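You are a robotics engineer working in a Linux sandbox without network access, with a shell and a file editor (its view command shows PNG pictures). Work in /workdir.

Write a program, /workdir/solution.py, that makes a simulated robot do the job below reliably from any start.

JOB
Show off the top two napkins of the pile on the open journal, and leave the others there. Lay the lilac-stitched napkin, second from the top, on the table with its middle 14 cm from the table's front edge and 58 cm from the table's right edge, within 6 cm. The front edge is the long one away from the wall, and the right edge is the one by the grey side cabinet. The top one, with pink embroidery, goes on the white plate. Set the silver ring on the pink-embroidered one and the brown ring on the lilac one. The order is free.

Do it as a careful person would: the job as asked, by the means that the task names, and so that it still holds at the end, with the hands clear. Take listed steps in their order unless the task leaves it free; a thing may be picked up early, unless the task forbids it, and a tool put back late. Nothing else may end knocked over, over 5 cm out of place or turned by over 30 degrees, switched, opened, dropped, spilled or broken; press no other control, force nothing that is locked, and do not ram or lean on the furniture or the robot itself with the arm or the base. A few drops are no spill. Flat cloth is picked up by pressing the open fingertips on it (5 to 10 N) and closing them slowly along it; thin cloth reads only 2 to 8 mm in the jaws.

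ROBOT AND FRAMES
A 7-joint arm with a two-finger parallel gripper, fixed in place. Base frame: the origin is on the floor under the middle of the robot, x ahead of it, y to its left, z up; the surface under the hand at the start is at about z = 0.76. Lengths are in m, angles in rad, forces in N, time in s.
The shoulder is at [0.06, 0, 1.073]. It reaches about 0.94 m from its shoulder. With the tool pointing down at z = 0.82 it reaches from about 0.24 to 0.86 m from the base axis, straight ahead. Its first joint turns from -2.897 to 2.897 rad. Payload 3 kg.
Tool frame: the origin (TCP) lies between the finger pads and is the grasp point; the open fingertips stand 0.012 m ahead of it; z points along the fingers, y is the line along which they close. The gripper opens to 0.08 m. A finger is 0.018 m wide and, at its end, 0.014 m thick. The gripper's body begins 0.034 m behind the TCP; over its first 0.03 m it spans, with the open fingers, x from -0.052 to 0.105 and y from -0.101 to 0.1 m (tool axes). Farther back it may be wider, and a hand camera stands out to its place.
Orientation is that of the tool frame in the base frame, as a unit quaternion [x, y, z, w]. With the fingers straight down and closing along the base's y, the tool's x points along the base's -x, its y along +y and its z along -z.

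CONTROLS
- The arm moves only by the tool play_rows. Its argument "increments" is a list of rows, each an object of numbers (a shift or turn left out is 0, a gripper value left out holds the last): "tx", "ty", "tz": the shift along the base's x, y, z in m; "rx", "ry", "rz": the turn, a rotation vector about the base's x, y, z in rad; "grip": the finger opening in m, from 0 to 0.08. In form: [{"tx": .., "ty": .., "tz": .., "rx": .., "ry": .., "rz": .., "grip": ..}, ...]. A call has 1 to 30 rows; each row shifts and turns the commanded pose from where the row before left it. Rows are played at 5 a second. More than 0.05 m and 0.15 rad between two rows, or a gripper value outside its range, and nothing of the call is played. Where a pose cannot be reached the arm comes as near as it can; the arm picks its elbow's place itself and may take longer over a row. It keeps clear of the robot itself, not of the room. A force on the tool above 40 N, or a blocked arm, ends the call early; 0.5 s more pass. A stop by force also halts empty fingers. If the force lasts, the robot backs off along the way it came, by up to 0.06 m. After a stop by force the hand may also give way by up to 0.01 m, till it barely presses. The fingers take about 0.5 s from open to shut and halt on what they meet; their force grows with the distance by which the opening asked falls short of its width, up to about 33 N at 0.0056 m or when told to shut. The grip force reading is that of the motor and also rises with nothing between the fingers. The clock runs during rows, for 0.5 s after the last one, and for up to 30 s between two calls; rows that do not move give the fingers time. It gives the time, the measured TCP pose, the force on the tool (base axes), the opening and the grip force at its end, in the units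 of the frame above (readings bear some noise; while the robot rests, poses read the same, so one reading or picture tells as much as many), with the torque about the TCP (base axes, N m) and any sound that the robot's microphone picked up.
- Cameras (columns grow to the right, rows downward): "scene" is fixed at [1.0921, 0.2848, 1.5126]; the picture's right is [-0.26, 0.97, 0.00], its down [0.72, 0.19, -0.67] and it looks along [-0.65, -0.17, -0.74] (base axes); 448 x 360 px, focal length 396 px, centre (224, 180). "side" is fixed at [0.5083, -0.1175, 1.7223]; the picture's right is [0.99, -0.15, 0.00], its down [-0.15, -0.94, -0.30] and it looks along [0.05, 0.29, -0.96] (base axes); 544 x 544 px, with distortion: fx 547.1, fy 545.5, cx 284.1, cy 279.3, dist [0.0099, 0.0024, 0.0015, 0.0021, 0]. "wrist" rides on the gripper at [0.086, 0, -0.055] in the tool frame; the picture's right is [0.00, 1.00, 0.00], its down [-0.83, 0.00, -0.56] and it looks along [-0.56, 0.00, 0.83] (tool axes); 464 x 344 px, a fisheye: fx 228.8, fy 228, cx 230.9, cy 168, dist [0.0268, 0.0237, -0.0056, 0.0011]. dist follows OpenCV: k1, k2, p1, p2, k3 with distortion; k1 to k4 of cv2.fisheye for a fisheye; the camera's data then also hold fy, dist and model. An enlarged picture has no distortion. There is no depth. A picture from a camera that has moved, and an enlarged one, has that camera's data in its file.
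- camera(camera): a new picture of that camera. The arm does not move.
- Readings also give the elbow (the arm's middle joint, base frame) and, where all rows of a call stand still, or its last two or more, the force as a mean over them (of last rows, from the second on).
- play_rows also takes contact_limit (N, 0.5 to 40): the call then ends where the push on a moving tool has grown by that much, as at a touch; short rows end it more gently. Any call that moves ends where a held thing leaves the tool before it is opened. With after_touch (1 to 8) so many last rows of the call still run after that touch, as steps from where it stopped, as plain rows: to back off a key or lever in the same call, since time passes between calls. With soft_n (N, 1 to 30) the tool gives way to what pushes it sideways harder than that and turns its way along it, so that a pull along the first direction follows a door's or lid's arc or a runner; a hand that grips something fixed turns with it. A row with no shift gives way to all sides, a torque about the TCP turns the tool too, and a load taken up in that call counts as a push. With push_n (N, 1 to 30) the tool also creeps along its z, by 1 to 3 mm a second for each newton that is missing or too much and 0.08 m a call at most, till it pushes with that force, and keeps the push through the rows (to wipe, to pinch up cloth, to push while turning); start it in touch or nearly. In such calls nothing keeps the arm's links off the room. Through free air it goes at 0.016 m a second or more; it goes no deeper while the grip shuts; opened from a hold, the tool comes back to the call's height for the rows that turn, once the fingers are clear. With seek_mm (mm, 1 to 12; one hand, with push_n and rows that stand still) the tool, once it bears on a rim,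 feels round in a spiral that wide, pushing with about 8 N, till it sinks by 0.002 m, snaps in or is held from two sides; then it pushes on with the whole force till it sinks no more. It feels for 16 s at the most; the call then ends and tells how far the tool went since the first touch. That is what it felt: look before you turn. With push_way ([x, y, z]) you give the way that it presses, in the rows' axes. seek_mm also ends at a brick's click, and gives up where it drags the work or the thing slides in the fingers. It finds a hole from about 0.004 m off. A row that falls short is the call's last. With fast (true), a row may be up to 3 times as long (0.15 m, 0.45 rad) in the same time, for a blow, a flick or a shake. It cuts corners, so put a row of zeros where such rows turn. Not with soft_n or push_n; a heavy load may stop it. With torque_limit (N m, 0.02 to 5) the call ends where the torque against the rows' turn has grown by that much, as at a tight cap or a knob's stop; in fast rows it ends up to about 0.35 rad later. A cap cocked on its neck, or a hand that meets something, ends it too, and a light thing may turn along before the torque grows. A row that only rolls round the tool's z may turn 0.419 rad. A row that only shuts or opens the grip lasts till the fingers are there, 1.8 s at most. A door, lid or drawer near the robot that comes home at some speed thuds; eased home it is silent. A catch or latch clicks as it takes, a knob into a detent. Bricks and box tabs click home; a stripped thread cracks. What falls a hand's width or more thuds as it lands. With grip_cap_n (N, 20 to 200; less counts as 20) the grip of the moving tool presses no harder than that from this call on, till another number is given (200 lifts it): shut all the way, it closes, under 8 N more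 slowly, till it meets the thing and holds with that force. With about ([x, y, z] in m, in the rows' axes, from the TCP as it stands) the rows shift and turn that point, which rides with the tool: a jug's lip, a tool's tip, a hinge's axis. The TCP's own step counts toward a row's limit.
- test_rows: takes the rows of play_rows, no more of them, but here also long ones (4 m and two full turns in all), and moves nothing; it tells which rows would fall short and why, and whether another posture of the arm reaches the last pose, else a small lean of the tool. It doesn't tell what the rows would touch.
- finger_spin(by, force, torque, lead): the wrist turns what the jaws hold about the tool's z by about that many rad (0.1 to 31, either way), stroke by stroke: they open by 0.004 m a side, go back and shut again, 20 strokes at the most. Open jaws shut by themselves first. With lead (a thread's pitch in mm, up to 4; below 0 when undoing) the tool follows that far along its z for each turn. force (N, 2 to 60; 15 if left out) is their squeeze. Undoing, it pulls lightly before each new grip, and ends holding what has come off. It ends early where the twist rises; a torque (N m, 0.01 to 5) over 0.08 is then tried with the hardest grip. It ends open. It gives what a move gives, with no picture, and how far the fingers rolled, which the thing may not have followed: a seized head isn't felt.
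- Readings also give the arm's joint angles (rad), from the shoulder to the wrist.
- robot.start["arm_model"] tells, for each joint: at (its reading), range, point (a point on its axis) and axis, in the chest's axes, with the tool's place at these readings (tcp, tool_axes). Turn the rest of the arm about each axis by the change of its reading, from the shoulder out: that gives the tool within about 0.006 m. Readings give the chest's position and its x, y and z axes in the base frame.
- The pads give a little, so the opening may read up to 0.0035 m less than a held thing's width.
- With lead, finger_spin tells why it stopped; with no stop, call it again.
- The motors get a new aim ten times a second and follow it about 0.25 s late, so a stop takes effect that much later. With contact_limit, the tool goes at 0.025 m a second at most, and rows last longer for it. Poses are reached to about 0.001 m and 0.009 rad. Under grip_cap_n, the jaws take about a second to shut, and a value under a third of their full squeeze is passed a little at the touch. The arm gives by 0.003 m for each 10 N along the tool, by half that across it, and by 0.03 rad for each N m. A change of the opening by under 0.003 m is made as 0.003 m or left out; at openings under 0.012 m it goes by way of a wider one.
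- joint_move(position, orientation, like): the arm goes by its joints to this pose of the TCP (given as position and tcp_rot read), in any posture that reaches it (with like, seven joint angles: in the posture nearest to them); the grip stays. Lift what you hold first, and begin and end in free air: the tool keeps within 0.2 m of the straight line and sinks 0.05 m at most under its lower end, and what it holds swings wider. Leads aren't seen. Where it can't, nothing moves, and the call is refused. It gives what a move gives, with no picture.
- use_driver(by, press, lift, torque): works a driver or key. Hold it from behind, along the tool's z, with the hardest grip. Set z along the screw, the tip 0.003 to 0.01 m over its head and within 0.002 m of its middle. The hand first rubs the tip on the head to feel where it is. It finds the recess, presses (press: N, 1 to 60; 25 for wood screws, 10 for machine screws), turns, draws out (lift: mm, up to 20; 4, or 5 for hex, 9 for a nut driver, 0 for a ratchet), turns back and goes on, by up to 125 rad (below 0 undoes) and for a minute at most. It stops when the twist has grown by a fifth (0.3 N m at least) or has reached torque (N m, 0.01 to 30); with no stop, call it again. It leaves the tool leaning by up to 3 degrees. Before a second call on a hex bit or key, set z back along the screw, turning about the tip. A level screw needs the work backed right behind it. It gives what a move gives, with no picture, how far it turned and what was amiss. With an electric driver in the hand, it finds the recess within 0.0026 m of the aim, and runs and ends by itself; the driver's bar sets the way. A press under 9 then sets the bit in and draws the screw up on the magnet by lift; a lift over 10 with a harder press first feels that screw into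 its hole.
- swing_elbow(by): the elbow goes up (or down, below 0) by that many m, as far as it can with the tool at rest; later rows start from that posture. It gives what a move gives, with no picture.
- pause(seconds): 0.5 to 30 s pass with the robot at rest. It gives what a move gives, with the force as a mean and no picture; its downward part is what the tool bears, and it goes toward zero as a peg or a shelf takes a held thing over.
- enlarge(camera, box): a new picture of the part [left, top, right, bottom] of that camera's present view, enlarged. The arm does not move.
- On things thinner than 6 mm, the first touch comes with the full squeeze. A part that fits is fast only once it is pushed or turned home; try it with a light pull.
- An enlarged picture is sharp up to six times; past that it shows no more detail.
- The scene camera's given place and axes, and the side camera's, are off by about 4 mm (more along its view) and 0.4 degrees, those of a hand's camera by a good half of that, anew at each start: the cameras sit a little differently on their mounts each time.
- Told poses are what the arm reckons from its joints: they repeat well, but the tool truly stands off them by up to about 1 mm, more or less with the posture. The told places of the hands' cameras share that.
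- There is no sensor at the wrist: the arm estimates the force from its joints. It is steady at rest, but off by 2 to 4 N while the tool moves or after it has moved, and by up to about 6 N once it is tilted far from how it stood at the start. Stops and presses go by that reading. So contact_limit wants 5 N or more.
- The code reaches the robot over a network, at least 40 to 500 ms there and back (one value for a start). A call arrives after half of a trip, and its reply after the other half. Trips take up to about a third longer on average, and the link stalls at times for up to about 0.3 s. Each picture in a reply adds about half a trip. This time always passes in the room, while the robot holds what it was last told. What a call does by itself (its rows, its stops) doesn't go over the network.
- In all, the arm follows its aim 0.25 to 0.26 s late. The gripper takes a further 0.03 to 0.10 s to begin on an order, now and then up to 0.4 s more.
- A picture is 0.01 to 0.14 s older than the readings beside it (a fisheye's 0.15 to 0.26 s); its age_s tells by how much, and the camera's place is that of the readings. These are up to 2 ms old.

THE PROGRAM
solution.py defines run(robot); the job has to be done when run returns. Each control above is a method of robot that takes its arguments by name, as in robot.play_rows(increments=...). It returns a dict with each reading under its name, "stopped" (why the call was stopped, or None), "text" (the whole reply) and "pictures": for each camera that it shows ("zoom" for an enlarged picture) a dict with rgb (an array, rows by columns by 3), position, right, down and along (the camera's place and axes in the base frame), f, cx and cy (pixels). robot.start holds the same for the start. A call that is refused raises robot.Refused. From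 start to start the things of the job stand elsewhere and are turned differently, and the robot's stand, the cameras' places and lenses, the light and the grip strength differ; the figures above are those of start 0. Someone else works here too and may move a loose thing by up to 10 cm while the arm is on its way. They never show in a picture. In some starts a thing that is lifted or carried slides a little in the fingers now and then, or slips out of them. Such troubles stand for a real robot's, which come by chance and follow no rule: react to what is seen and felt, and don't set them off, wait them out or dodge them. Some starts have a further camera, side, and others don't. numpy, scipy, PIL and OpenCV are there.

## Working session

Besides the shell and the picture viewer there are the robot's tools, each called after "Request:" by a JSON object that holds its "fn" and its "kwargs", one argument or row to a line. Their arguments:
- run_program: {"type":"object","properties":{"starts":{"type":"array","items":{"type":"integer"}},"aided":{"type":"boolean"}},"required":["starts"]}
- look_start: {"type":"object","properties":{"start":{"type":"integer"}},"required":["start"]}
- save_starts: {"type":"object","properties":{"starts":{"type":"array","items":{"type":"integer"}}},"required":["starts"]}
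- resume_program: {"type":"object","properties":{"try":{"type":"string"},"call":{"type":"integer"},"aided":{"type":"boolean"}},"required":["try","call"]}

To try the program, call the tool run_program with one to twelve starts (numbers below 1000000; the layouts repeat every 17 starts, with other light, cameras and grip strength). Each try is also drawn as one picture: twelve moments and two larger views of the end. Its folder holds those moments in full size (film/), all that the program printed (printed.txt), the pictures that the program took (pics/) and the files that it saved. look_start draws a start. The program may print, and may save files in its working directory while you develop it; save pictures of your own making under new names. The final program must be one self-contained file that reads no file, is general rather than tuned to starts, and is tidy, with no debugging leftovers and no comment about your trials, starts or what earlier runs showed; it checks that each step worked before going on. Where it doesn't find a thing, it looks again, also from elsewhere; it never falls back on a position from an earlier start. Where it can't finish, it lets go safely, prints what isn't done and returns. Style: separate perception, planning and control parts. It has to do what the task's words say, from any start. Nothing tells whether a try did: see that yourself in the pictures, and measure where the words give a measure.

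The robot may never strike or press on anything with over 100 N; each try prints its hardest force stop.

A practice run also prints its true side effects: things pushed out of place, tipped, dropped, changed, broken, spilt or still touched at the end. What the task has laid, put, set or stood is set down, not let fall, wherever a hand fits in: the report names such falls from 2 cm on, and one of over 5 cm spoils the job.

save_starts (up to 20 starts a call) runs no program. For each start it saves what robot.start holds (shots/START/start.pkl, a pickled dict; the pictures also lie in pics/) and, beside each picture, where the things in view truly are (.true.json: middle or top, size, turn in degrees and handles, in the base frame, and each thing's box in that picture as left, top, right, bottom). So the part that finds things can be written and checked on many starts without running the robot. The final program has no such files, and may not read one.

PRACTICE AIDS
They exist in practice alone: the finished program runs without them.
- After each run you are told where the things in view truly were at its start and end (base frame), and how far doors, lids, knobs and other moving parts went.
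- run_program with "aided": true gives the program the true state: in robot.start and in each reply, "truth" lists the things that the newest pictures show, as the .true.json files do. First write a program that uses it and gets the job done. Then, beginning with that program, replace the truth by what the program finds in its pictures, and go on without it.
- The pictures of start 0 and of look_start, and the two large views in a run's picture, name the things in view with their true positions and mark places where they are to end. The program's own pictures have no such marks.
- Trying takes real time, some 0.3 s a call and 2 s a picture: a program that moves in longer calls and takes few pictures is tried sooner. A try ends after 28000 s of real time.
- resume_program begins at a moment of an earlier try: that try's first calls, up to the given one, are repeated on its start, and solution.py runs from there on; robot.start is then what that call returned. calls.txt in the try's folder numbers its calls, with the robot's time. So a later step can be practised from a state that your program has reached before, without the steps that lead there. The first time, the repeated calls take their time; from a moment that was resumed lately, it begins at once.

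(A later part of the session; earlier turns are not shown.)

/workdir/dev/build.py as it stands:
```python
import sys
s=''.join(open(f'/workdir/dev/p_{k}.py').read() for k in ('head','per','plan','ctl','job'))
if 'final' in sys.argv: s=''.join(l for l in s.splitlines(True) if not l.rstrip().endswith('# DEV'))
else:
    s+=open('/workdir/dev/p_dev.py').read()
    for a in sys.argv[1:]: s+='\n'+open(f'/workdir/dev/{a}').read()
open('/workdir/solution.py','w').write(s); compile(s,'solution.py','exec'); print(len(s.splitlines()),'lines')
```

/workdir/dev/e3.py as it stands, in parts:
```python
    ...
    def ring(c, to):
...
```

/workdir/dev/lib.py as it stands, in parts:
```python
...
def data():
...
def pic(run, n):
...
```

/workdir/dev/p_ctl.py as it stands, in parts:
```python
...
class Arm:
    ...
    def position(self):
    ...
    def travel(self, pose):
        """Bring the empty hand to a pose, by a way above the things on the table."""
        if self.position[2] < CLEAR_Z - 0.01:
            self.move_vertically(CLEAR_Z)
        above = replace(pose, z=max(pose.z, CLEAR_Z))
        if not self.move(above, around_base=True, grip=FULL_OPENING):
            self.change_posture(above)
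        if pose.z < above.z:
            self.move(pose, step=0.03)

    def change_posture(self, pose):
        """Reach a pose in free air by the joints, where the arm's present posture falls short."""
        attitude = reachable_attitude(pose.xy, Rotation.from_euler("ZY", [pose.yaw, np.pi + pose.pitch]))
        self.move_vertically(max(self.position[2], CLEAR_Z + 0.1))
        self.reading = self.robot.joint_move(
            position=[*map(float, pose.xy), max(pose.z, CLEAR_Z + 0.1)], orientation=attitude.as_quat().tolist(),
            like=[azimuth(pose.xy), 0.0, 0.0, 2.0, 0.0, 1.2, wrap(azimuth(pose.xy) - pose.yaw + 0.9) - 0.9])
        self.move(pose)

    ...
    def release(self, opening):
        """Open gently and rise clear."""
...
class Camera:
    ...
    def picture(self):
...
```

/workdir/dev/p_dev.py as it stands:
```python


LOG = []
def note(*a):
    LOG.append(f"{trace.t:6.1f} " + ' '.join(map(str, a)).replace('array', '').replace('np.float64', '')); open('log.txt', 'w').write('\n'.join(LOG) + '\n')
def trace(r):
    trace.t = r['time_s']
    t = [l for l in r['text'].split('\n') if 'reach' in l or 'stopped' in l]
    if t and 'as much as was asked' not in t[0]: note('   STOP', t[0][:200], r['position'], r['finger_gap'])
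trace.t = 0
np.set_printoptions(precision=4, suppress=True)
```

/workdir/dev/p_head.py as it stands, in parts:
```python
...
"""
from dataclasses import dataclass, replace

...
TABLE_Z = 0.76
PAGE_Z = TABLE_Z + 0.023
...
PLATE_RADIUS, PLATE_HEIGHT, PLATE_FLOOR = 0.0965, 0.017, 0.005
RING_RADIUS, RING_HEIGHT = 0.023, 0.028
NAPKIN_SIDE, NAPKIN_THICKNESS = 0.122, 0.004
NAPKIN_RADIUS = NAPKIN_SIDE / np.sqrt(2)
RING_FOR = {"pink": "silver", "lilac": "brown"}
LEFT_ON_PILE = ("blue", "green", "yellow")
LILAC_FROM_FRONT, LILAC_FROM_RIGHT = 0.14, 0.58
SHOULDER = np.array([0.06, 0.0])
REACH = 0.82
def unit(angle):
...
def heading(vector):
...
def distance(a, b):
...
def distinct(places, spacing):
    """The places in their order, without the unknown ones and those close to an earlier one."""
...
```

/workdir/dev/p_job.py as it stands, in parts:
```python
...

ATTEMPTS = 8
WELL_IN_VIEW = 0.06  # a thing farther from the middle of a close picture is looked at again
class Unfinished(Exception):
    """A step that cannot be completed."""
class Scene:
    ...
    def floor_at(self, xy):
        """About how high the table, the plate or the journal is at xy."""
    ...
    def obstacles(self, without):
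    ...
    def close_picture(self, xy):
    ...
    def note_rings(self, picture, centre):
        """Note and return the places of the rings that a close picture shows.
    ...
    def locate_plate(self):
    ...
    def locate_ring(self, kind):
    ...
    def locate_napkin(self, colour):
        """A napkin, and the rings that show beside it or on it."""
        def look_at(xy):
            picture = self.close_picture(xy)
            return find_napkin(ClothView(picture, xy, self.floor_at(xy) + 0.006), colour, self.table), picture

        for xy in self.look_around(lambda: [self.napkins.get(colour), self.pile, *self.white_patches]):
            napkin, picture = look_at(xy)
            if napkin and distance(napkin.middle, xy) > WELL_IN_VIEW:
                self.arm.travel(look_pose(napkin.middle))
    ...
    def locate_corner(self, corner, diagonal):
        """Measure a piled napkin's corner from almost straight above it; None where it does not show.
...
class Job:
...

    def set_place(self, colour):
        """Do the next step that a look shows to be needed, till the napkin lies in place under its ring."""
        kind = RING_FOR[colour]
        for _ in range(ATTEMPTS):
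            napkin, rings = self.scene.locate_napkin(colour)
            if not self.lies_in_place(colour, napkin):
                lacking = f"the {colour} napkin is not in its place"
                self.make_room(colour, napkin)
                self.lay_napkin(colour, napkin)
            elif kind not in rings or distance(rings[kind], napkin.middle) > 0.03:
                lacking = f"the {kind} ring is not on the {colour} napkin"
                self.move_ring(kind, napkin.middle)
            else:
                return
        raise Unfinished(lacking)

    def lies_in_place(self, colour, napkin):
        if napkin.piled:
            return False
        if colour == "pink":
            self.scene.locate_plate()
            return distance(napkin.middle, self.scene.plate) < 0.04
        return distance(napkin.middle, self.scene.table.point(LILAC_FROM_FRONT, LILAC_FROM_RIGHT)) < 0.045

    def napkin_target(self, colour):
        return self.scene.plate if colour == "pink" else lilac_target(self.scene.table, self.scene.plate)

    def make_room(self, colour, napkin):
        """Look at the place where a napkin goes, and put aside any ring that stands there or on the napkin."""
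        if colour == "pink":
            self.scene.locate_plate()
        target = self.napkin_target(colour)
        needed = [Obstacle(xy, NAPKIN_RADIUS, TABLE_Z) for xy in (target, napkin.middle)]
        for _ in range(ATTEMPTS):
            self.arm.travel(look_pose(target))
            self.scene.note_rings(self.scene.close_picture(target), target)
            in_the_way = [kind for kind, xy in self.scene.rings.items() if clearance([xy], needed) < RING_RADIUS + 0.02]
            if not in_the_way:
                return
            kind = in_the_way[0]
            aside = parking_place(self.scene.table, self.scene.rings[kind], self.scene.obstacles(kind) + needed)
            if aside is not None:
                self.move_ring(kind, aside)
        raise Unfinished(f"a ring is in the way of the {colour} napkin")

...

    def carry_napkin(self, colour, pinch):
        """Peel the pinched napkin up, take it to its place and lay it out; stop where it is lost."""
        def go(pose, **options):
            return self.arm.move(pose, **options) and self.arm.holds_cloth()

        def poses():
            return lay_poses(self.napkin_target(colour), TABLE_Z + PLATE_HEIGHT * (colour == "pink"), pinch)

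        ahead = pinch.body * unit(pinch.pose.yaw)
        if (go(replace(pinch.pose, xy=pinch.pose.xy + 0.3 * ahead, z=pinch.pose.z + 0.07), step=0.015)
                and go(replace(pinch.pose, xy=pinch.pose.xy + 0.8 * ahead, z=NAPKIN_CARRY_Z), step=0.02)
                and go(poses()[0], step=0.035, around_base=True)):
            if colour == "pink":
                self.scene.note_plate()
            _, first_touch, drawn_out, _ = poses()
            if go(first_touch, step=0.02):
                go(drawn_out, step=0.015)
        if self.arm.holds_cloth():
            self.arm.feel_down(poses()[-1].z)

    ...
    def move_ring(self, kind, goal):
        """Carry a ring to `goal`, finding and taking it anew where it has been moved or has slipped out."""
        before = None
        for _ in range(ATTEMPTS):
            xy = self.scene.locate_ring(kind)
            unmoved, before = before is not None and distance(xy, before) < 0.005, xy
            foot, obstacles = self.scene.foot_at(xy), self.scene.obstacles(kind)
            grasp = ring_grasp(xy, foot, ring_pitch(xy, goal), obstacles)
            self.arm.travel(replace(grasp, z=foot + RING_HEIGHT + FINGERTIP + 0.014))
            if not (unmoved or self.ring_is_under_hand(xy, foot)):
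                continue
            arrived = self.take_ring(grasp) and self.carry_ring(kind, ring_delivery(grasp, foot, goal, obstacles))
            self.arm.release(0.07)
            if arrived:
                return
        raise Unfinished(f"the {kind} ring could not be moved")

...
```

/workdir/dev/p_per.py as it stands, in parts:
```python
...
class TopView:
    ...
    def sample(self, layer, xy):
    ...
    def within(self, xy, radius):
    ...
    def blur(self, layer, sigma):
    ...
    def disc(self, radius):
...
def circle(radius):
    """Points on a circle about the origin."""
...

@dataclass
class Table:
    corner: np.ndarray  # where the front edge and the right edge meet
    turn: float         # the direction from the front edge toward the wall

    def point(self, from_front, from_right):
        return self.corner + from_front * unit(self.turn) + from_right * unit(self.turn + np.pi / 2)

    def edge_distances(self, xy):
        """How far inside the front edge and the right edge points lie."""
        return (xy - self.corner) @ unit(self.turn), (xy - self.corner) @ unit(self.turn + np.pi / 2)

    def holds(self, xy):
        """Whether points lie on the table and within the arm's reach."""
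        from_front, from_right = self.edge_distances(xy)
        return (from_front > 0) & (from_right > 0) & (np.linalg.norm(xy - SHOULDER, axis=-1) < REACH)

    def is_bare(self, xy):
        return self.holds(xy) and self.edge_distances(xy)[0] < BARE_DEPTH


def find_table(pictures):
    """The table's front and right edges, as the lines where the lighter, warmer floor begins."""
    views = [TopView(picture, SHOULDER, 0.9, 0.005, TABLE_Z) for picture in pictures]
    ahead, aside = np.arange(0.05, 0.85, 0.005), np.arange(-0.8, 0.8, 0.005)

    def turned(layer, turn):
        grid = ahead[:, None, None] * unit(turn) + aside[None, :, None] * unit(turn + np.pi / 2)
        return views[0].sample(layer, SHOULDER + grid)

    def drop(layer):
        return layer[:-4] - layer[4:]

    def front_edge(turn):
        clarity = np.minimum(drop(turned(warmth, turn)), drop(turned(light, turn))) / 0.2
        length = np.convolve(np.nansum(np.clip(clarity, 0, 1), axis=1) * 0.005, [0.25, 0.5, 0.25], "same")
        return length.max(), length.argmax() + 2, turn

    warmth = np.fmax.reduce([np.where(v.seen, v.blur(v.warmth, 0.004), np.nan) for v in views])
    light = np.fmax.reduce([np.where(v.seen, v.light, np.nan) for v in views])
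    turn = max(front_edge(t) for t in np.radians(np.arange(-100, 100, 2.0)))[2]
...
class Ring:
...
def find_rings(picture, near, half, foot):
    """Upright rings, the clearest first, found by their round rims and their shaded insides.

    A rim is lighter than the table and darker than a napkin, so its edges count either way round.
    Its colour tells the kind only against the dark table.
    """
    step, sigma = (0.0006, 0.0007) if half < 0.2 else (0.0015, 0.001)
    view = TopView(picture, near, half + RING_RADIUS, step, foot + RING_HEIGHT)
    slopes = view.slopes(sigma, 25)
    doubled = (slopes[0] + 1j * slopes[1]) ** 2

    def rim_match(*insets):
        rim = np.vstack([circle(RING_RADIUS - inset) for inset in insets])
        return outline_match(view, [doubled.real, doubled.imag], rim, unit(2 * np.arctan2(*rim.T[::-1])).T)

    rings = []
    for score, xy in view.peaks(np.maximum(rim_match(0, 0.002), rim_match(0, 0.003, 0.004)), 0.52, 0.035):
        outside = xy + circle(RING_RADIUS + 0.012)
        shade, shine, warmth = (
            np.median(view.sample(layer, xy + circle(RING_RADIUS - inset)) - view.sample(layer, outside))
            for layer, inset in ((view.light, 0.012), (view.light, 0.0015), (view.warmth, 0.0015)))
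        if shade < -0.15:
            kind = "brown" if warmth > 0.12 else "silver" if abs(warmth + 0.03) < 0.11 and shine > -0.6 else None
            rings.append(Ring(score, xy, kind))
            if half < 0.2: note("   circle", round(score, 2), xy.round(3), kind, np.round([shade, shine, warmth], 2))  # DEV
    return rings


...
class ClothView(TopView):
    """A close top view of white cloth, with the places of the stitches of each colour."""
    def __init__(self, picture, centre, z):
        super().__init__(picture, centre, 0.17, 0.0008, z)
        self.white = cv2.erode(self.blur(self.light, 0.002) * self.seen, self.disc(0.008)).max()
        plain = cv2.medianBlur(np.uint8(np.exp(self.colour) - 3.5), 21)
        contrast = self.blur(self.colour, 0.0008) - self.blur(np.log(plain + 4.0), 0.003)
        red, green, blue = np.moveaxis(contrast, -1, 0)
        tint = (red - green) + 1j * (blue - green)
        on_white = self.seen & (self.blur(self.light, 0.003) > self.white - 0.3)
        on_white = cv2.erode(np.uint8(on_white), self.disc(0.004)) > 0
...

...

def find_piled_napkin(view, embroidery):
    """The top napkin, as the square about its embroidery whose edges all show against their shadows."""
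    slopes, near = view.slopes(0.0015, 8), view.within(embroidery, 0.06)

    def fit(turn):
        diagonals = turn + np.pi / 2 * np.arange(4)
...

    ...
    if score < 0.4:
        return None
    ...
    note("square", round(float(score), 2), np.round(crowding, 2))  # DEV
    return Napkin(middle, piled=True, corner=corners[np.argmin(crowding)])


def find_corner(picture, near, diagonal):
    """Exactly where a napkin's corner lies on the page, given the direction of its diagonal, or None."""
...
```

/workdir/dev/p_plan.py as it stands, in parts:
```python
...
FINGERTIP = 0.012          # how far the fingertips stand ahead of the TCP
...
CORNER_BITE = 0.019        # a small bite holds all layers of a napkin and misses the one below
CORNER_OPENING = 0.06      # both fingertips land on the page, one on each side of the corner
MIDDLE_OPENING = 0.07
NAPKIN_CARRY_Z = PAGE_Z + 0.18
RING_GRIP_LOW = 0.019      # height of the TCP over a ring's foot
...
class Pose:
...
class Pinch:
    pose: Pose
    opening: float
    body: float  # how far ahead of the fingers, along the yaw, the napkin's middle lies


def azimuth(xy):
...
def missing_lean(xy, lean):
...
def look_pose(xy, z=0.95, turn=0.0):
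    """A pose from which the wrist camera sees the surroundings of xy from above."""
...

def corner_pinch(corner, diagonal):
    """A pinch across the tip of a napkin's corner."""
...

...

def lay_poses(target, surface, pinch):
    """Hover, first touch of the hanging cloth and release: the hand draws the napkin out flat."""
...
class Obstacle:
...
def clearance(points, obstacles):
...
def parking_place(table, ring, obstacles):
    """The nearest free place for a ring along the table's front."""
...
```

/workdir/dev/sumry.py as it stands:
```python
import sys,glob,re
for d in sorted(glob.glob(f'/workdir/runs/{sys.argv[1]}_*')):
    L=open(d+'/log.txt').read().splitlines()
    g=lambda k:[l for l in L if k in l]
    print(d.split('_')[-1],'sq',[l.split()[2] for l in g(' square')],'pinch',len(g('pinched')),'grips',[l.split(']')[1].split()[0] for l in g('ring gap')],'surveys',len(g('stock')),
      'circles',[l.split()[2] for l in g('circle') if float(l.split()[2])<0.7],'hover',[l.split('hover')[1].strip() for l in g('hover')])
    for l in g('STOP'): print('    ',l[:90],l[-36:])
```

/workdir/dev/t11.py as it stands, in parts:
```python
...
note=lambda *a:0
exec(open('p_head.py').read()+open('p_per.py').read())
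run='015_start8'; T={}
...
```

View /workdir/pics/t.png

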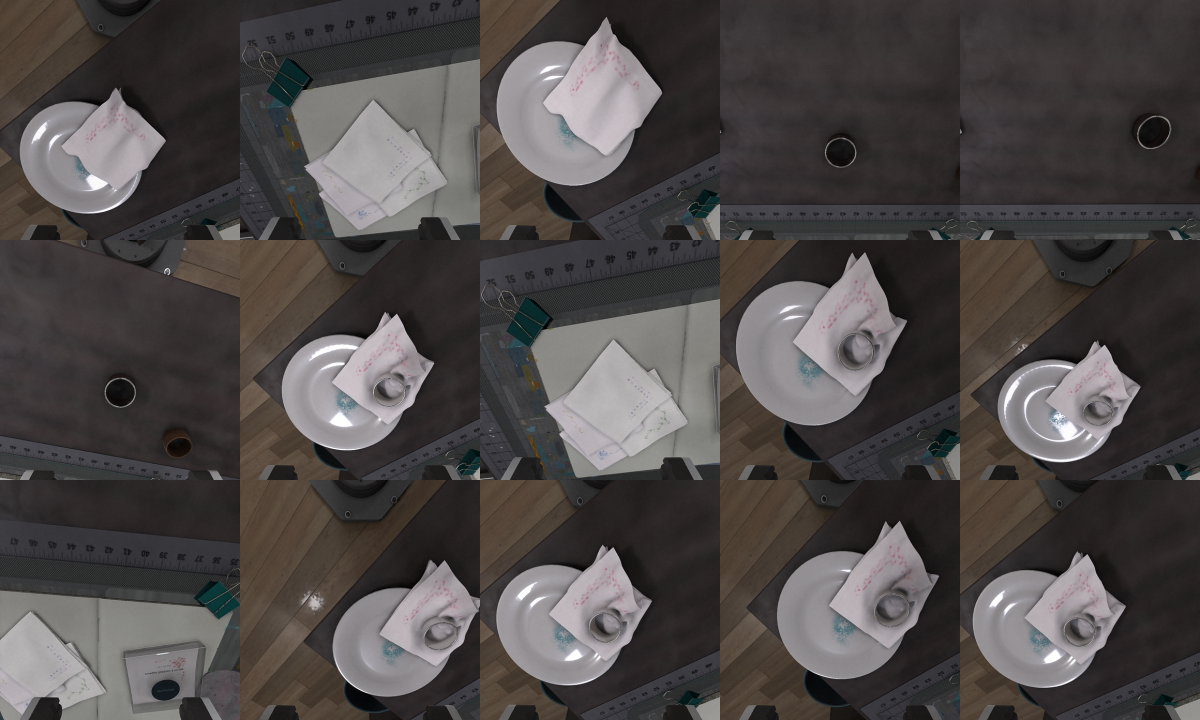

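```bash
cd /workdir/dev; python3 - <<'E'
def sub(f,a,b):
    s=open(f).read(); assert s.count(a)==1,(f,a,s.count(a)); open(f,'w').write(s.replace(a,b))
def between(f,a,b,new):
    s=open(f).read(); i=s.index(a); j=s.index(b,i); open(f,'w').write(s[:i]+new+s[j:])
# perception
sub('p_per.py','found by their round rims and their shaded insides.','found by their round rims.')
between('p_per.py','        shade, shine, warmth = (','    return rings','''        shine, warmth = (np.median(view.sample(layer, xy + circle(RING_RADIUS - 0.0015)) - view.sample(layer, outside))
                         for layer in (view.light, view.warmth))
        kind = "brown" if warmth > 0.12 else "silver" if warmth > -0.14 and warmth < 0.08 and shine > 0.15 else None
        rings.append(Ring(score, xy, kind))
        if half < 0.2: note("   circle", round(score, 2), xy.round(3), kind, np.round([shine, warmth], 2))  # DEV
''')
sub('p_per.py','warmth > -0.14 and warmth < 0.08 and','-0.14 < warmth < 0.08 and')
sub('p_per.py','''        self.white = cv2.erode(self.blur(self.light, 0.002) * self.seen, self.disc(0.008)).max()
''','''        self.white = np.log(cv2.medianBlur(np.uint8((np.exp(self.light) - 3.5) * self.seen), 61).max() + 4.0)
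''')
between('p_per.py','@dataclass\nclass Napkin','def find_piled_napkin','''@dataclass
class Napkin:
    middle: np.ndarray
    corners: list  # those by which it can be taken
    piled: bool    # whether it lies on the other napkins


def find_napkin(view, colour, table):
    """The napkin with stitches of this colour, or None."""
    embroidery = view.embroidery(colour)
    if embroidery is None:
        return None
    others = [xy for xy in map(view.embroidery, LEFT_ON_PILE) if xy is not None and not table.is_bare(xy)]
    if any(distance(xy, embroidery) < 0.17 for xy in others):
        return find_piled_napkin(view, embroidery)
    return find_lone_napkin(view, embroidery, largest=3.0)


def find_plain_napkin(view):
    """A napkin in the middle of the view whose stitches are hidden, or None."""
    napkin = find_lone_napkin(view, view.centre, largest=1.5)
    embroideries = [xy for xy in map(view.embroidery, RING_FOR) if xy is not None]
    return napkin if napkin and all(distance(xy, napkin.middle) > NAPKIN_RADIUS for xy in embroideries) else None


def find_lone_napkin(view, inside, largest):
    """The white patch at `inside`, of at most `largest` times a napkin's area, or None.

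    It is outlined against the dark table, or failing that against the plate or the page.
    """
    light = view.blur(view.light, 0.001) * view.seen
    for darker in (0.7, 0.2):
        white = cv2.morphologyEx(np.uint8(light > view.white - darker), cv2.MORPH_CLOSE, view.disc(0.003))
        white = cv2.morphologyEx(np.uint8(ndimage.binary_fill_holes(white)), cv2.MORPH_OPEN, view.disc(0.007))
        labels = ndimage.label(white)[0]
        near = labels[view.within(inside, 0.04) & (labels > 0)]
        if len(near) == 0:
            return None
        hull = cv2.convexHull(np.float32(view.xy[labels == np.bincount(near).argmax()] * 1000))
        moments = cv2.moments(hull)
        area = moments["m00"] / (1000 * NAPKIN_SIDE) ** 2
        if area < 1.5:
            break
    note("   patch", darker, round(area, 2))  # DEV
    if not 0.3 < area < largest:
        return None
    middle = np.array([moments["m10"], moments["m01"]]) / moments["m00"] / 1000
    outline = sorted(hull[:, 0] / 1000, key=lambda xy: -distance(xy, middle))
    return Napkin(middle, distinct(outline, 0.07)[:4], piled=False)


''')
sub('p_per.py','''    """The top napkin, as the square about its embroidery whose edges all show against their shadows."""''',
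'''    """The top napkin, as the square about its embroidery whose edges all show against their shadows.

    It can be taken only by the corner that has the least cloth beside it.
    """''')
sub('p_per.py','Napkin(middle, piled=True, corner=corners[np.argmin(crowding)])','Napkin(middle, [corners[np.argmin(crowding)]], piled=True)')
# planning
sub('p_plan.py','''MIDDLE_OPENING = 0.07
''','')
sub('p_plan.py','''    pose: Pose
    opening: float
''','''    pose: Pose
''')
between('p_plan.py','def corner_pinch','def lay_poses','''def choose_corner(napkin, plate):
    """The corner to take: one that is off the plate's rim and well within reach."""
    def cost(xy):
        from_rim = 1.0 if plate is None else abs(distance(xy, plate) - 0.9 * PLATE_RADIUS)
        return abs(missing_lean(xy, 0)) - min(from_rim, 0.04) - 0.2 * distance(xy, napkin.middle)

    return min(napkin.corners, key=cost)


def corner_pinch(corner, diagonal):
    """A pinch across the tip of a napkin's corner."""
    pose = Pose(corner + CORNER_BITE * unit(diagonal), PAGE_Z + FINGERTIP, diagonal)
    return Pinch(pose, NAPKIN_RADIUS - CORNER_BITE)


''')
# control
sub('p_ctl.py','''            self.change_posture(above)
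''','''            self.change_posture(above)
        self.raise_elbow()
''')
sub('p_ctl.py','''    def change_posture(self''','''    def raise_elbow(self):
        """Swing the elbow back up where it has drifted aside, which keeps the joints away from their ends."""
        aside = unit(azimuth(self.position[:2]) + np.pi / 2)
        if abs((self.reading["elbow"][:2] - SHOULDER) @ aside) > 0.09:
            with suppress(self.robot.Refused):
                note("swing from", self.reading["joint angles"])  # DEV
                self.reading = self.robot.swing_elbow(by=0.3)
                note("swing   to", self.reading["joint angles"])  # DEV

    def change_posture(self''')
sub('p_head.py','from dataclasses','from contextlib import suppress\nfrom dataclasses')
# job
sub('p_job.py','''            picture = self.close_picture(xy)
            return find_napkin(ClothView(picture, xy, self.floor_at(xy) + 0.006), colour, self.table), picture
''','''            picture = self.close_picture(xy)
            view = ClothView(picture, xy, self.floor_at(xy) + 0.006)
            napkin = find_napkin(view, colour, self.table)
            laid_here = colour in self.napkins and distance(xy, self.napkins[colour]) < 0.1 and self.table.is_bare(xy)
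            return napkin or (find_plain_napkin(view) if laid_here else None), picture
''')
between('p_job.py','    def set_place','    def napkin_target','''    def set_place(self, colour):
        """Do the next step that a look shows to be needed, till the napkin lies in place under its ring."""
        kind = RING_FOR[colour]
        for _ in range(ATTEMPTS):
            napkin, rings = self.scene.locate_napkin(colour)
            ring_is_on = kind in rings and distance(rings[kind], napkin.middle) < 0.035
            if napkin.piled or self.offset(colour, napkin) > (0.055 if ring_is_on else 0.042):
                lacking = f"the {colour} napkin is not in its place"
                if not self.clear_ring_away(colour, napkin):
                    self.lay_napkin(colour, napkin)
            elif not ring_is_on:
                lacking = f"the {kind} ring is not on the {colour} napkin"
                self.move_ring(kind, napkin.middle)
            else:
                return
        raise Unfinished(lacking)

    def offset(self, colour, napkin):
        """How far a napkin lies from its place."""
        if colour == "lilac":
            return distance(napkin.middle, self.scene.table.point(LILAC_FROM_FRONT, LILAC_FROM_RIGHT))
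        self.scene.locate_plate()
        return distance(napkin.middle, self.scene.plate)

''')
between('p_job.py','    def make_room','    def carry_napkin','''    def clear_ring_away(self, colour, napkin):
        """Put aside a ring that stands on a napkin or where it is to go; tell whether there was one."""
        if colour == "pink":
            self.scene.locate_plate()
        target = self.napkin_target(colour)
        self.arm.travel(look_pose(target))
        self.scene.note_rings(self.scene.close_picture(target), target)
        needed = [Obstacle(xy, NAPKIN_RADIUS, TABLE_Z) for xy in (target, napkin.middle)]
        for kind, xy in self.scene.rings.items():
            if clearance([xy], needed) < RING_RADIUS + 0.02:
                aside = parking_place(self.scene.table, xy, self.scene.obstacles(kind) + needed)
                if aside is None:
                    raise Unfinished(f"the {kind} ring is in the way of the {colour} napkin")
                self.move_ring(kind, aside)
                return True
        return False

    # Napkins

    def lay_napkin(self, colour, napkin):
        pinch = self.reach_for_corner(napkin)
        if pinch and self.arm.pinch(CORNER_OPENING):
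            self.carry_napkin(colour, pinch)
            self.scene.napkins[colour] = self.arm.position[:2] + pinch.body * unit(self.arm.yaw)
        self.arm.release(0.055)

    def reach_for_corner(self, napkin):
        """Bring the fingers over a corner of the napkin, and return the pinch; None where the corner is not there."""
        corner = choose_corner(napkin, self.scene.plate)
        diagonal = heading(napkin.middle - corner)
        if napkin.piled:
            corner = self.scene.locate_corner(corner, diagonal)
            if corner is None:
                return None
        pinch = corner_pinch(corner, diagonal)
        self.arm.travel(replace(pinch.pose, z=pinch.pose.z + 0.025))
        if not napkin.piled:
            return pinch
        seen = find_corner(self.camera.picture(), corner, diagonal)
        note("corner at", corner.round(4), "hover", seen if seen is None else ((seen - corner) * 1000).round(1))  # DEV
        return pinch if seen is not None and distance(seen, corner) < 0.007 else None

''')
sub('p_job.py','''            xy = self.scene.locate_ring(kind)
            unmoved''','''            xy = self.scene.locate_ring(kind)
            if distance(xy, goal) < 0.025:
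                return
            unmoved''')
sub('p_job.py','ATTEMPTS = 8','ATTEMPTS = 10')
sub('p_dev.py',"    trace.t = r['time_s']\n","""    trace.t = r['time_s']
    j = np.array(r['joint angles']); m = np.minimum(j - [-2.862, -1.728, -2.862, 0.105, -2.862, -0.576, -3.648], [2.862, 1.728, 2.862, 3.037, 2.862, 3.124, 2.077] - j)
    m[3] += 0.3
    if m.min() < 0.3: note('   LIMIT', j, r['position'])
""")
E
cat > t12.py <<'E'
from lib import *
out=[]
note=lambda *a:out.append(a)
exec(open('p_head.py').read()+open('p_per.py').read())
tb=Table(np.array([-9,-9.]),0.); tb.is_bare=lambda xy:True
run='015_start8'
for n in (63,73,96,120,124,129,133,138,142):
    p=pic(run,n); c=np.array([.5,.1]); out.clear(); v=ClothView(p,c,.771); k=find_napkin(v,'pink',tb); print(n,round(v.white,2),len(v.stitches['pink']),out,k and k.middle.round(3))
for r,ns,c,t in (('009_start0',(54,81),(.489,-.034),(.492,-.041)),('009_start1',(54,81),(.396,.027),(.403,.043)),('009_start11',(56,83),(.351,.013),(.352,.008)),('009_start110',(61,88),(.547,.051),(.549,.036))):
  for n in ns:
    out.clear(); v=ClothView(pic(r,n),np.array(c),0.771); k=find_napkin(v,'pink',tb); print(r,((k.middle-t)*1000).round(),out,[round(distance(c,k.middle),3) for c in k.corners])
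note=lambda *a:0
for s,d in data():
    S=[p for t,p,_,_ in d['pics'] if t=='survey']; tb=find_table(S)
    R={k:np.array(t['centre'][:2]) for k,t in zip(('silver','brown'),[t for t in d['truth'] if 'ring' in t['name']])}
    o=[r for p in S for r in find_rings(p,SHOULDER,REACH,TABLE_Z) if tb.is_bare(r.xy)]
    P=[t for t in d['truth'] if 'pink' in t['name']][0]['centre'][:2]
    v=ClothView([p for t,p,_,_ in d['pics'] if t=='pilez'][0],np.array(P),PAGE_Z+.006); k=find_napkin(v,'pink',tb)
    print(s,*[(k,''.join(str(r.kind)[0] for r in o if distance(r.xy,R[k])<.02)) for k in R],'bad',[(r.kind,round(r.score,2),r.xy.round(2).tolist()) for r in o if min(distance(r.xy,x) for x in R.values())>.02], k.piled,((k.middle-P)*1000).round(),((k.corners[0]-P)*1000).round(),{c[0]:round(len(p)*.64) for c,p in v.stitches.items()})
E
python3 t12.py
```

```text
63 5.19 1125 [('   patch', 0.2, 1.45)] [0.532 0.081]
73 5.32 1046 [('   patch', 0.2, 1.24)] [0.522 0.074]
96 4.26 0 [] None
120 4.23 0 [] None
124 5.23 957 [('   patch', 0.2, 0.44)] [0.487 0.08 ]
129 5.37 856 [('   patch', 0.2, 0.1)] None
133 1.39 0 [] None
138 5.23 979 [('   patch', 0.2, 1.11)] [0.521 0.108]
142 5.25 1047 [('   patch', 0.2, 2.36)] [0.541 0.059]
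009_start0 [7. 4.] [('   patch', 0.2, 0.86)] [0.078, 0.076, 0.075, 0.071]
009_start0 [-5. -5.] [('   patch', 0.2, 0.8)] [0.083, 0.082, 0.068, 0.064]
009_start1 [  4. -10.] [('   patch', 0.2, 0.93)] [0.082, 0.077, 0.076, 0.075]
009_start1 [4. 5.] [('   patch', 0.2, 0.96)] [0.082, 0.079, 0.079, 0.078]
009_start11 [ 5. 14.] [('   patch', 0.2, 0.87)] [0.078, 0.078, 0.075, 0.074]
009_start11 [-0.  2.] [('   patch', 0.2, 0.96)] [0.081, 0.079, 0.078, 0.078]
009_start110 [ 5. -1.] [('   patch', 0.2, 0.85)] [0.079, 0.078, 0.076, 0.071]
009_start110 [ 2. -2.] [('   patch', 0.2, 0.99)] [0.084, 0.083, 0.08, 0.079]
102 ('silver', 'sNNN') ('brown', 'bbbb') bad [] True [ 4. -2.] [-82.  -2.] {'p': 893, 'l': 85, 'b': 237, 'g': 385, 'y': 166}
103 ('silver', 'NNs') ('brown', 'bbb') bad [] True [3. 1.] [-83.   1.] {'p': 877, 'l': 83, 'b': 218, 'g': 413, 'y': 166}
105 ('silver', 'NNNs') ('brown', 'bbbb') bad [] True [5. 0.] [-81.   0.] {'p': 876, 'l': 58, 'b': 195, 'g': 358, 'y': 161}
106 ('silver', 'NssN') ('brown', 'bbbb') bad [] True [ 2. -3.] [-84.  -3.] {'p': 860, 'l': 86, 'b': 248, 'g': 403, 'y': 166}
108 ('silver', 'NsNN') ('brown', 'bNN') bad [] True [ 6. -2.] [-80.  -4.] {'p': 912, 'l': 69, 'b': 194, 'g': 376, 'y': 170}
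109 ('silver', 'sNs') ('brown', 'bbbb') bad [] True [ 6. -2.] [-81.  -2.] {'p': 900, 'l': 86, 'b': 217, 'g': 384, 'y': 168}
110 ('silver', 'sNs') ('brown', 'bbb') bad [] True [2. 2.] [-58. -60.] {'p': 892, 'l': 83, 'b': 173, 'g': 369, 'y': 148}
113 ('silver', 'sNNs') ('brown', 'bbb') bad [] True [6. 2.] [-81.   1.] {'p': 918, 'l': 62, 'b': 204, 'g': 365, 'y': 171}
115 ('silver', 'Nss') ('brown', 'bb') bad [] True [5. 4.] [-56. -58.] {'p': 895, 'l': 45, 'b': 182, 'g': 325, 'y': 152}
116 ('silver', 'N') ('brown', 'bbb') bad [] True [ 3. -2.] [-83.  -3.] {'p': 934, 'l': 90, 'b': 236, 'g': 378, 'y': 168}
```

```bash
cd /workdir/dev; python3 - <<'E'
def sub(f,a,b):
    s=open(f).read(); assert s.count(a)==1,(f,a,s.count(a)); open(f,'w').write(s.replace(a,b))
def between(f,a,b,new):
    s=open(f).read(); i=s.index(a); j=s.index(b,i); open(f,'w').write(s[:i]+new+s[j:])
sub('p_per.py','shine > 0.15','shine > -0.6')
between('p_per.py','def find_lone_napkin','def find_piled_napkin','''def find_lone_napkin(view, inside, largest):
    """The white patch at `inside`, of at most `largest` times a napkin's area, or None.

    It is outlined against the dark table, or failing that at the shade that best parts it from the plate.
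    """
    light = view.blur(view.light, 0.001) * view.seen

    def patch(darker):
        white = cv2.morphologyEx(np.uint8(light > view.white - darker), cv2.MORPH_CLOSE, view.disc(0.003))
        white = cv2.morphologyEx(np.uint8(ndimage.binary_fill_holes(white)), cv2.MORPH_OPEN, view.disc(0.007))
        labels = ndimage.label(white)[0]
        near = labels[view.within(inside, 0.04) & (labels > 0)]
        if len(near) == 0:
            return 0.0, None
        hull = cv2.convexHull(np.float32(view.xy[labels == np.bincount(near).argmax()] * 1000))
        return cv2.contourArea(hull) / (1000 * NAPKIN_SIDE) ** 2, hull

    area, hull = patch(0.7)
    if area > 1.4:
        area, hull = min(map(patch, np.arange(0.1, 0.36, 0.025)), key=lambda found: abs(found[0] - 0.97))
    note("   patch", round(area, 2))  # DEV
    if not 0.3 < area < largest:
        return None
    moments = cv2.moments(hull)
    middle = np.array([moments["m10"], moments["m01"]]) / moments["m00"] / 1000
    outline = sorted(hull[:, 0] / 1000, key=lambda xy: -distance(xy, middle))
    return Napkin(middle, distinct(outline, 0.07)[:4], piled=False)


''')
E
sed -i 's/for n in (63,73,96,120,124,129,133,138,142)/for n in (63,73,120,124,129,138,142)/' t12.py; python3 t12.py | cut -c1-100
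```

```text
63 5.19 1125 [('   patch', 0.97)] [0.521 0.089]
73 5.32 1046 [('   patch', 0.82)] [0.511 0.08 ]
120 4.23 0 [] None
124 5.23 957 [('   patch', 0.44)] [0.487 0.08 ]
129 5.37 856 [('   patch', 1.02)] [0.521 0.065]
138 5.23 979 [('   patch', 1.11)] [0.521 0.108]
142 5.25 1047 [('   patch', 1.4)] [0.522 0.081]
009_start0 [6. 4.] [('   patch', 0.88)] [0.078, 0.077, 0.077, 0.073]
009_start0 [ 3. -2.] [('   patch', 0.95)] [0.084, 0.082, 0.078, 0.077]
009_start1 [ 6. -9.] [('   patch', 0.99)] [0.083, 0.08, 0.078, 0.075]
009_start1 [5. 5.] [('   patch', 0.98)] [0.081, 0.081, 0.08, 0.078]
009_start11 [ 8. 16.] [('   patch', 0.95)] [0.081, 0.079, 0.078, 0.077]
009_start11 [-1.  2.] [('   patch', 0.97)] [0.081, 0.079, 0.079, 0.078]
009_start110 [ 6. -4.] [('   patch', 0.91)] [0.081, 0.077, 0.076, 0.073]
009_start110 [ 3. -2.] [('   patch', 0.97)] [0.084, 0.082, 0.079, 0.078]
102 ('silver', 'ssss') ('brown', 'bbbb') bad [] True [ 4. -2.] [-82.  -2.] {'p': 893, 'l': 85, 'b': 
103 ('silver', 'sss') ('brown', 'bbb') bad [] True [3. 1.] [-83.   1.] {'p': 877, 'l': 83, 'b': 218,
105 ('silver', 'ssss') ('brown', 'bbbb') bad [] True [5. 0.] [-81.   0.] {'p': 876, 'l': 58, 'b': 19
106 ('silver', 'ssss') ('brown', 'bbbb') bad [] True [ 2. -3.] [-84.  -3.] {'p': 860, 'l': 86, 'b': 
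108 ('silver', 'ssss') ('brown', 'bNN') bad [] True [ 6. -2.] [-80.  -4.] {'p': 912, 'l': 69, 'b': 1
109 ('silver', 'sss') ('brown', 'bbbb') bad [] True [ 6. -2.] [-81.  -2.] {'p': 900, 'l': 86, 'b': 2
110 ('silver', 'sss') ('brown', 'bbb') bad [] True [2. 2.] [-58. -60.] {'p': 892, 'l': 83, 'b': 173,
113 ('silver', 'ssss') ('brown', 'bbb') bad [] True [6. 2.] [-81.   1.] {'p': 918, 'l': 62, 'b': 204
115 ('silver', 'sss') ('brown', 'bb') bad [] True [5. 4.] [-56. -58.] {'p': 895, 'l': 45, 'b': 182, 
116 ('silver', 's') ('brown', 'bbb') bad [] True [ 3. -2.] [-83.  -3.] {'p': 934, 'l': 90, 'b': 236,
```

```bash
cd /workdir; sed -i 's/embroideries = \[xy for xy in map(view.embroidery, RING_FOR)/embroideries = [xy for xy in map(view.embroidery, STITCH_HUES)/' dev/p_per.py; python3 dev/build.py x3.py
```

```text
1075 lines
```

Request:
{"fn": "run_program", "kwargs": {
  "starts": [0,8,3],
  "aided": true
}}

```text
start 0: the program ran to its end; ended at 464 s after 357 calls; force stops 2, the hardest at 40 N; side effects: none; picture: runs/016_start0/film.png
truly, at the start (base frame, m): pink stitched napkin middle [0.807, 0.101, 0.791], its own corners [[0.72, 0.101, 0.783], [0.723, 0.096, 0.785], [0.726, 0.099, 0.786], [0.724, 0.102, 0.786]], 27% lying open; white plate middle [0.489, -0.034, 0.768], turned 40.0 degrees; lilac stitched napkin middle [0.834, 0.123, 0.79], its own corners [[0.842, 0.209, 0.789], [0.837, 0.207, 0.79], [0.84, 0.204, 0.791], [0.842, 0.205, 0.791]], 27% lying open; table front strip top [0.495, 0.58, 0.76], turned -90.0 degrees; napkin ring middle [0.501, 0.206, 0.774], turned 124.0 degrees; napkin ring middle [0.4, 0.208, 0.774], turned 78.0 degrees
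truly, at the end (base frame, m): pink stitched napkin middle [0.479, -0.042, 0.773], its own corners [[0.439, -0.029, 0.768], [0.455, -0.05, 0.766], [0.441, -0.076, 0.769], [0.441, -0.107, 0.777]], 21% lying open; white plate middle [0.491, -0.029, 0.768], turned 41.0 degrees; lilac stitched napkin middle [0.495, 0.363, 0.768], its own corners [[0.525, 0.424, 0.774], [0.571, 0.345, 0.762], [0.571, 0.352, 0.761], [0.57, 0.349, 0.763]], 16% lying open; table front strip top [0.495, 0.58, 0.76], turned -90.0 degrees; napkin ring middle [0.481, -0.039, 0.784], turned 27.0 degrees; napkin ring middle [0.506, 0.369, 0.786], turned 89.0 degrees; yellow stitched napkin middle [0.865, 0.083, 0.788], its own corners [[0.834, 0.002, 0.783], [0.84, 0.003, 0.785], [0.837, 0.007, 0.786], [0.835, 0.007, 0.786]], 27% lying open; green stitched napkin middle [0.877, 0.161, 0.786], its own corners [[0.9, 0.245, 0.783], [0.895, 0.243, 0.785], [0.898, 0.24, 0.786], [0.901, 0.24, 0.786]], 27% lying open; art journal middle [0.869, 0.117, 0.775], turned -89.0 degrees; right clip lever middle [0.715, 0.019, 0.788], turned to -1.3 degrees (shut -29.0, open 20.0); blue stitched napkin middle [0.916, 0.096, 0.785], its own corners [[1.0, 0.072, 0.783], [0.998, 0.078, 0.785], [0.995, 0.075, 0.786], [0.995, 0.073, 0.786]], 27% lying open; stained plastic board middle [0.877, 0.079, 0.767], turned -90.0 degrees; binder clip middle [0.703, 0.01, 0.78], turned -51.0 degrees; glass work board middle [0.916, 0.201, 0.764], turned -90.0 degrees; napkin box lid middle [0.847, 0.345, 0.808], turned to -0.0 degrees (shut 0.0, open 150.0); journal cover middle [0.866, 0.326, 0.776], turned to -0.0 degrees (shut 180.0, open 0.0)
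truly, parts that move: right clip lever turns from -29 (shut) to 20 (open) degrees: -1.3 at the start, -1.3 to -0.7 on the way, -1.3 at the end; napkin box lid turns from 0 (shut) to 150 (open) degrees: -0 at the start, -0 to -0 on the way, -0 at the end; journal cover turns from 180 (shut) to 0 (open) degrees: -0 at the start, -0 to -0 on the way, -0 at the end; left clip lever turns from -29 (shut) to 20 (open) degrees: -1.4 at the start, -1.4 to -1.1 on the way, -1.4 at the end
Done: both napkins lie in their places under their rings.

start 8: the program ran to its end; ended at 696 s after 492 calls; force stops 4, the hardest at 40 N; side effects: none; picture: runs/016_start8/film.png
truly, at the start (base frame, m): pink stitched napkin middle [0.64, 0.43, 0.791], its own corners [[0.579, 0.369, 0.783], [0.584, 0.368, 0.785], [0.584, 0.371, 0.786], [0.581, 0.372, 0.786]], 27% lying open; white plate middle [0.547, 0.051, 0.768], turned -36.0 degrees; lilac stitched napkin middle [0.644, 0.465, 0.79], its own corners [[0.588, 0.531, 0.789], [0.587, 0.526, 0.79], [0.591, 0.526, 0.791], [0.592, 0.529, 0.791]], 27% lying open; table front strip top [0.081, 0.548, 0.76], turned -45.0 degrees; napkin ring middle [0.372, 0.311, 0.774], turned -144.0 degrees; napkin ring middle [0.251, 0.493, 0.774], turned 27.0 degrees; left clip lever middle [0.363, 0.573, 0.788], turned to -1.4 degrees (shut -29.0, open 20.0); binder clip middle [0.348, 0.57, 0.78], turned -78.0 degrees; napkin box lid middle [0.499, 0.632, 0.808], turned to -0.0 degrees (shut 0.0, open 150.0); red stitched napkin middle [0.5, 0.636, 0.786], its own corners [[0.417, 0.615, 0.786], [0.42, 0.612, 0.786], [0.422, 0.616, 0.788], [0.42, 0.619, 0.788]], 27% lying open; clear napkin box middle [0.501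, 0.636, 0.795], turned -31.0 degrees; journal cover middle [0.526, 0.633, 0.776], turned to -0.0 degrees (shut 180.0, open 0.0)
truly, at the end (base frame, m): pink stitched napkin middle [0.53, 0.052, 0.772], its own corners [[0.553, 0.114, 0.767], [0.55, 0.117, 0.768], [0.544, 0.136, 0.774], [0.551, 0.136, 0.774]], 24% lying open; white plate middle [0.547, 0.051, 0.768], turned -36.0 degrees; lilac stitched napkin middle [0.213, 0.394, 0.766], its own corners [[0.213, 0.409, 0.76], [0.152, 0.401, 0.765], [0.16, 0.406, 0.761], [0.16, 0.429, 0.771]], 22% lying open; table front strip top [0.081, 0.548, 0.76], turned -45.0 degrees; napkin ring middle [0.533, 0.048, 0.784], turned 19.0 degrees; napkin ring middle [0.225, 0.397, 0.778], turned 60.0 degrees; left clip lever middle [0.364, 0.574, 0.788], turned to -1.4 degrees (shut -29.0, open 20.0); binder clip middle [0.349, 0.571, 0.78], turned -78.0 degrees; napkin box lid middle [0.499, 0.633, 0.808], turned to -0.0 degrees (shut 0.0, open 150.0); red stitched napkin middle [0.5, 0.637, 0.786], its own corners [[0.417, 0.616, 0.786], [0.42, 0.613, 0.786], [0.422, 0.617, 0.788], [0.42, 0.62, 0.788]], 27% lying open; clear napkin box middle [0.502, 0.637, 0.795], turned -31.0 degrees
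truly, parts that move: left clip lever turns from -29 (shut) to 20 (open) degrees: -1.4 at the start, -1.4 to -1.4 on the way, -1.4 at the end; napkin box lid turns from 0 (shut) to 150 (open) degrees: -0 at the start, -0 to -0 on the way, -0 at the end; journal cover turns from 180 (shut) to 0 (open) degrees: -0 at the start, -0 to -0 on the way, -0 at the end; right clip lever turns from -29 (shut) to 20 (open) degrees: -1.3 at the start, -1.3 to -0.7 on the way, -1.3 at the end
Not done: the silver ring is not on the pink napkin

start 3: the program ran to its end; ended at 707 s after 549 calls; force stops 6, the hardest at 40 N; side effects: none; picture: runs/016_start3/film.png
truly, at the start (base frame, m): pink stitched napkin middle [0.707, 0.101, 0.791], its own corners [[0.62, 0.101, 0.783], [0.623, 0.097, 0.785], [0.626, 0.099, 0.786], [0.624, 0.102, 0.786]], 27% lying open; white plate middle [0.402, -0.023, 0.768], turned -79.0 degrees; lilac stitched napkin middle [0.734, 0.123, 0.79], its own corners [[0.741, 0.209, 0.789], [0.737, 0.207, 0.79], [0.74, 0.204, 0.791], [0.742, 0.205, 0.791]], 27% lying open; table front strip top [0.395, 0.58, 0.76], turned -90.0 degrees; napkin ring middle [0.385, 0.171, 0.774], turned 169.0 degrees; napkin ring middle [0.511, 0.248, 0.774], turned 73.0 degrees; left clip lever middle [0.612, 0.398, 0.788], turned to -1.4 degrees (shut -29.0, open 20.0); binder clip middle [0.599, 0.406, 0.78], turned -123.0 degrees; napkin box lid middle [0.75, 0.344, 0.808], turned to -0.0 degrees (shut 0.0, open 150.0); right clip lever middle [0.614, 0.02, 0.788], turned to -1.3 degrees (shut -29.0, open 20.0); red stitched napkin middle [0.754, 0.345, 0.786], its own corners [[0.68, 0.39, 0.786], [0.679, 0.386, 0.786], [0.684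, 0.387, 0.788], [0.684, 0.39, 0.788]], 27% lying open; clear napkin box middle [0.754, 0.345, 0.795], turned -76.0 degrees; binder clip middle [0.602, 0.011, 0.78], turned -52.0 degrees; journal cover middle [0.77, 0.325, 0.776], turned to -0.0 degrees (shut 180.0, open 0.0)
truly, at the end (base frame, m): pink stitched napkin middle [0.41, -0.009, 0.772], its own corners [[0.378, -0.076, 0.776], [0.378, -0.077, 0.776], [0.377, -0.077, 0.782], [0.381, -0.083, 0.783]], 23% lying open; white plate middle [0.402, -0.023, 0.768], turned -79.0 degrees; lilac stitched napkin middle [0.446, 0.284, 0.766], its own corners [[0.52, 0.272, 0.782], [0.515, 0.276, 0.785], [0.492, 0.283, 0.772], [0.464, 0.287, 0.765]], 24% lying open; table front strip top [0.395, 0.58, 0.76], turned -90.0 degrees; napkin ring middle [0.439, 0.008, 0.785], turned 141.0 degrees; napkin ring middle [0.461, 0.217, 0.775], turned 116.0 degrees; yellow stitched napkin middle [0.765, 0.083, 0.788], its own corners [[0.733, 0.002, 0.783], [0.739, 0.003, 0.785], [0.736, 0.007, 0.786], [0.734, 0.007, 0.786]], 27% lying open; green stitched napkin middle [0.779, 0.16, 0.786], its own corners [[0.804, 0.243, 0.783], [0.799, 0.242, 0.785], [0.801, 0.238, 0.786], [0.804, 0.238, 0.786]], 27% lying open; art journal middle [0.77, 0.117, 0.775], turned -90.0 degrees; blue stitched napkin middle [0.817, 0.094, 0.785], its own corners [[0.9, 0.069, 0.783], [0.899, 0.075, 0.785], [0.895, 0.072, 0.786], [0.895, 0.069, 0.786]], 27% lying open; stained plastic board middle [0.777, 0.08, 0.767], turned -90.0 degrees; right clip lever middle [0.614, 0.021, 0.788], turned to -1.3 degrees (shut -29.0, open 20.0); glass work board middle [0.816, 0.201, 0.764], turned -90.0 degrees; binder clip middle [0.602, 0.012, 0.78], turned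 -52.0 degrees; napkin box lid middle [0.751, 0.344, 0.808], turned to -0.0 degrees (shut 0.0, open 150.0); journal cover middle [0.77, 0.325, 0.776], turned to -0.0 degrees (shut 180.0, open 0.0)
truly, parts that move: left clip lever turns from -29 (shut) to 20 (open) degrees: -1.4 at the start, -1.4 to -1.4 on the way, -1.4 at the end; napkin box lid turns from 0 (shut) to 150 (open) degrees: -0 at the start, -0 to -0 on the way, -0 at the end; right clip lever turns from -29 (shut) to 20 (open) degrees: -1.3 at the start, -1.3 to -0.7 on the way, -1.3 at the end; journal cover turns from 180 (shut) to 0 (open) degrees: -0 at the start, -0 to -0 on the way, -0 at the end
Not done: the lilac napkin is not in its place
```

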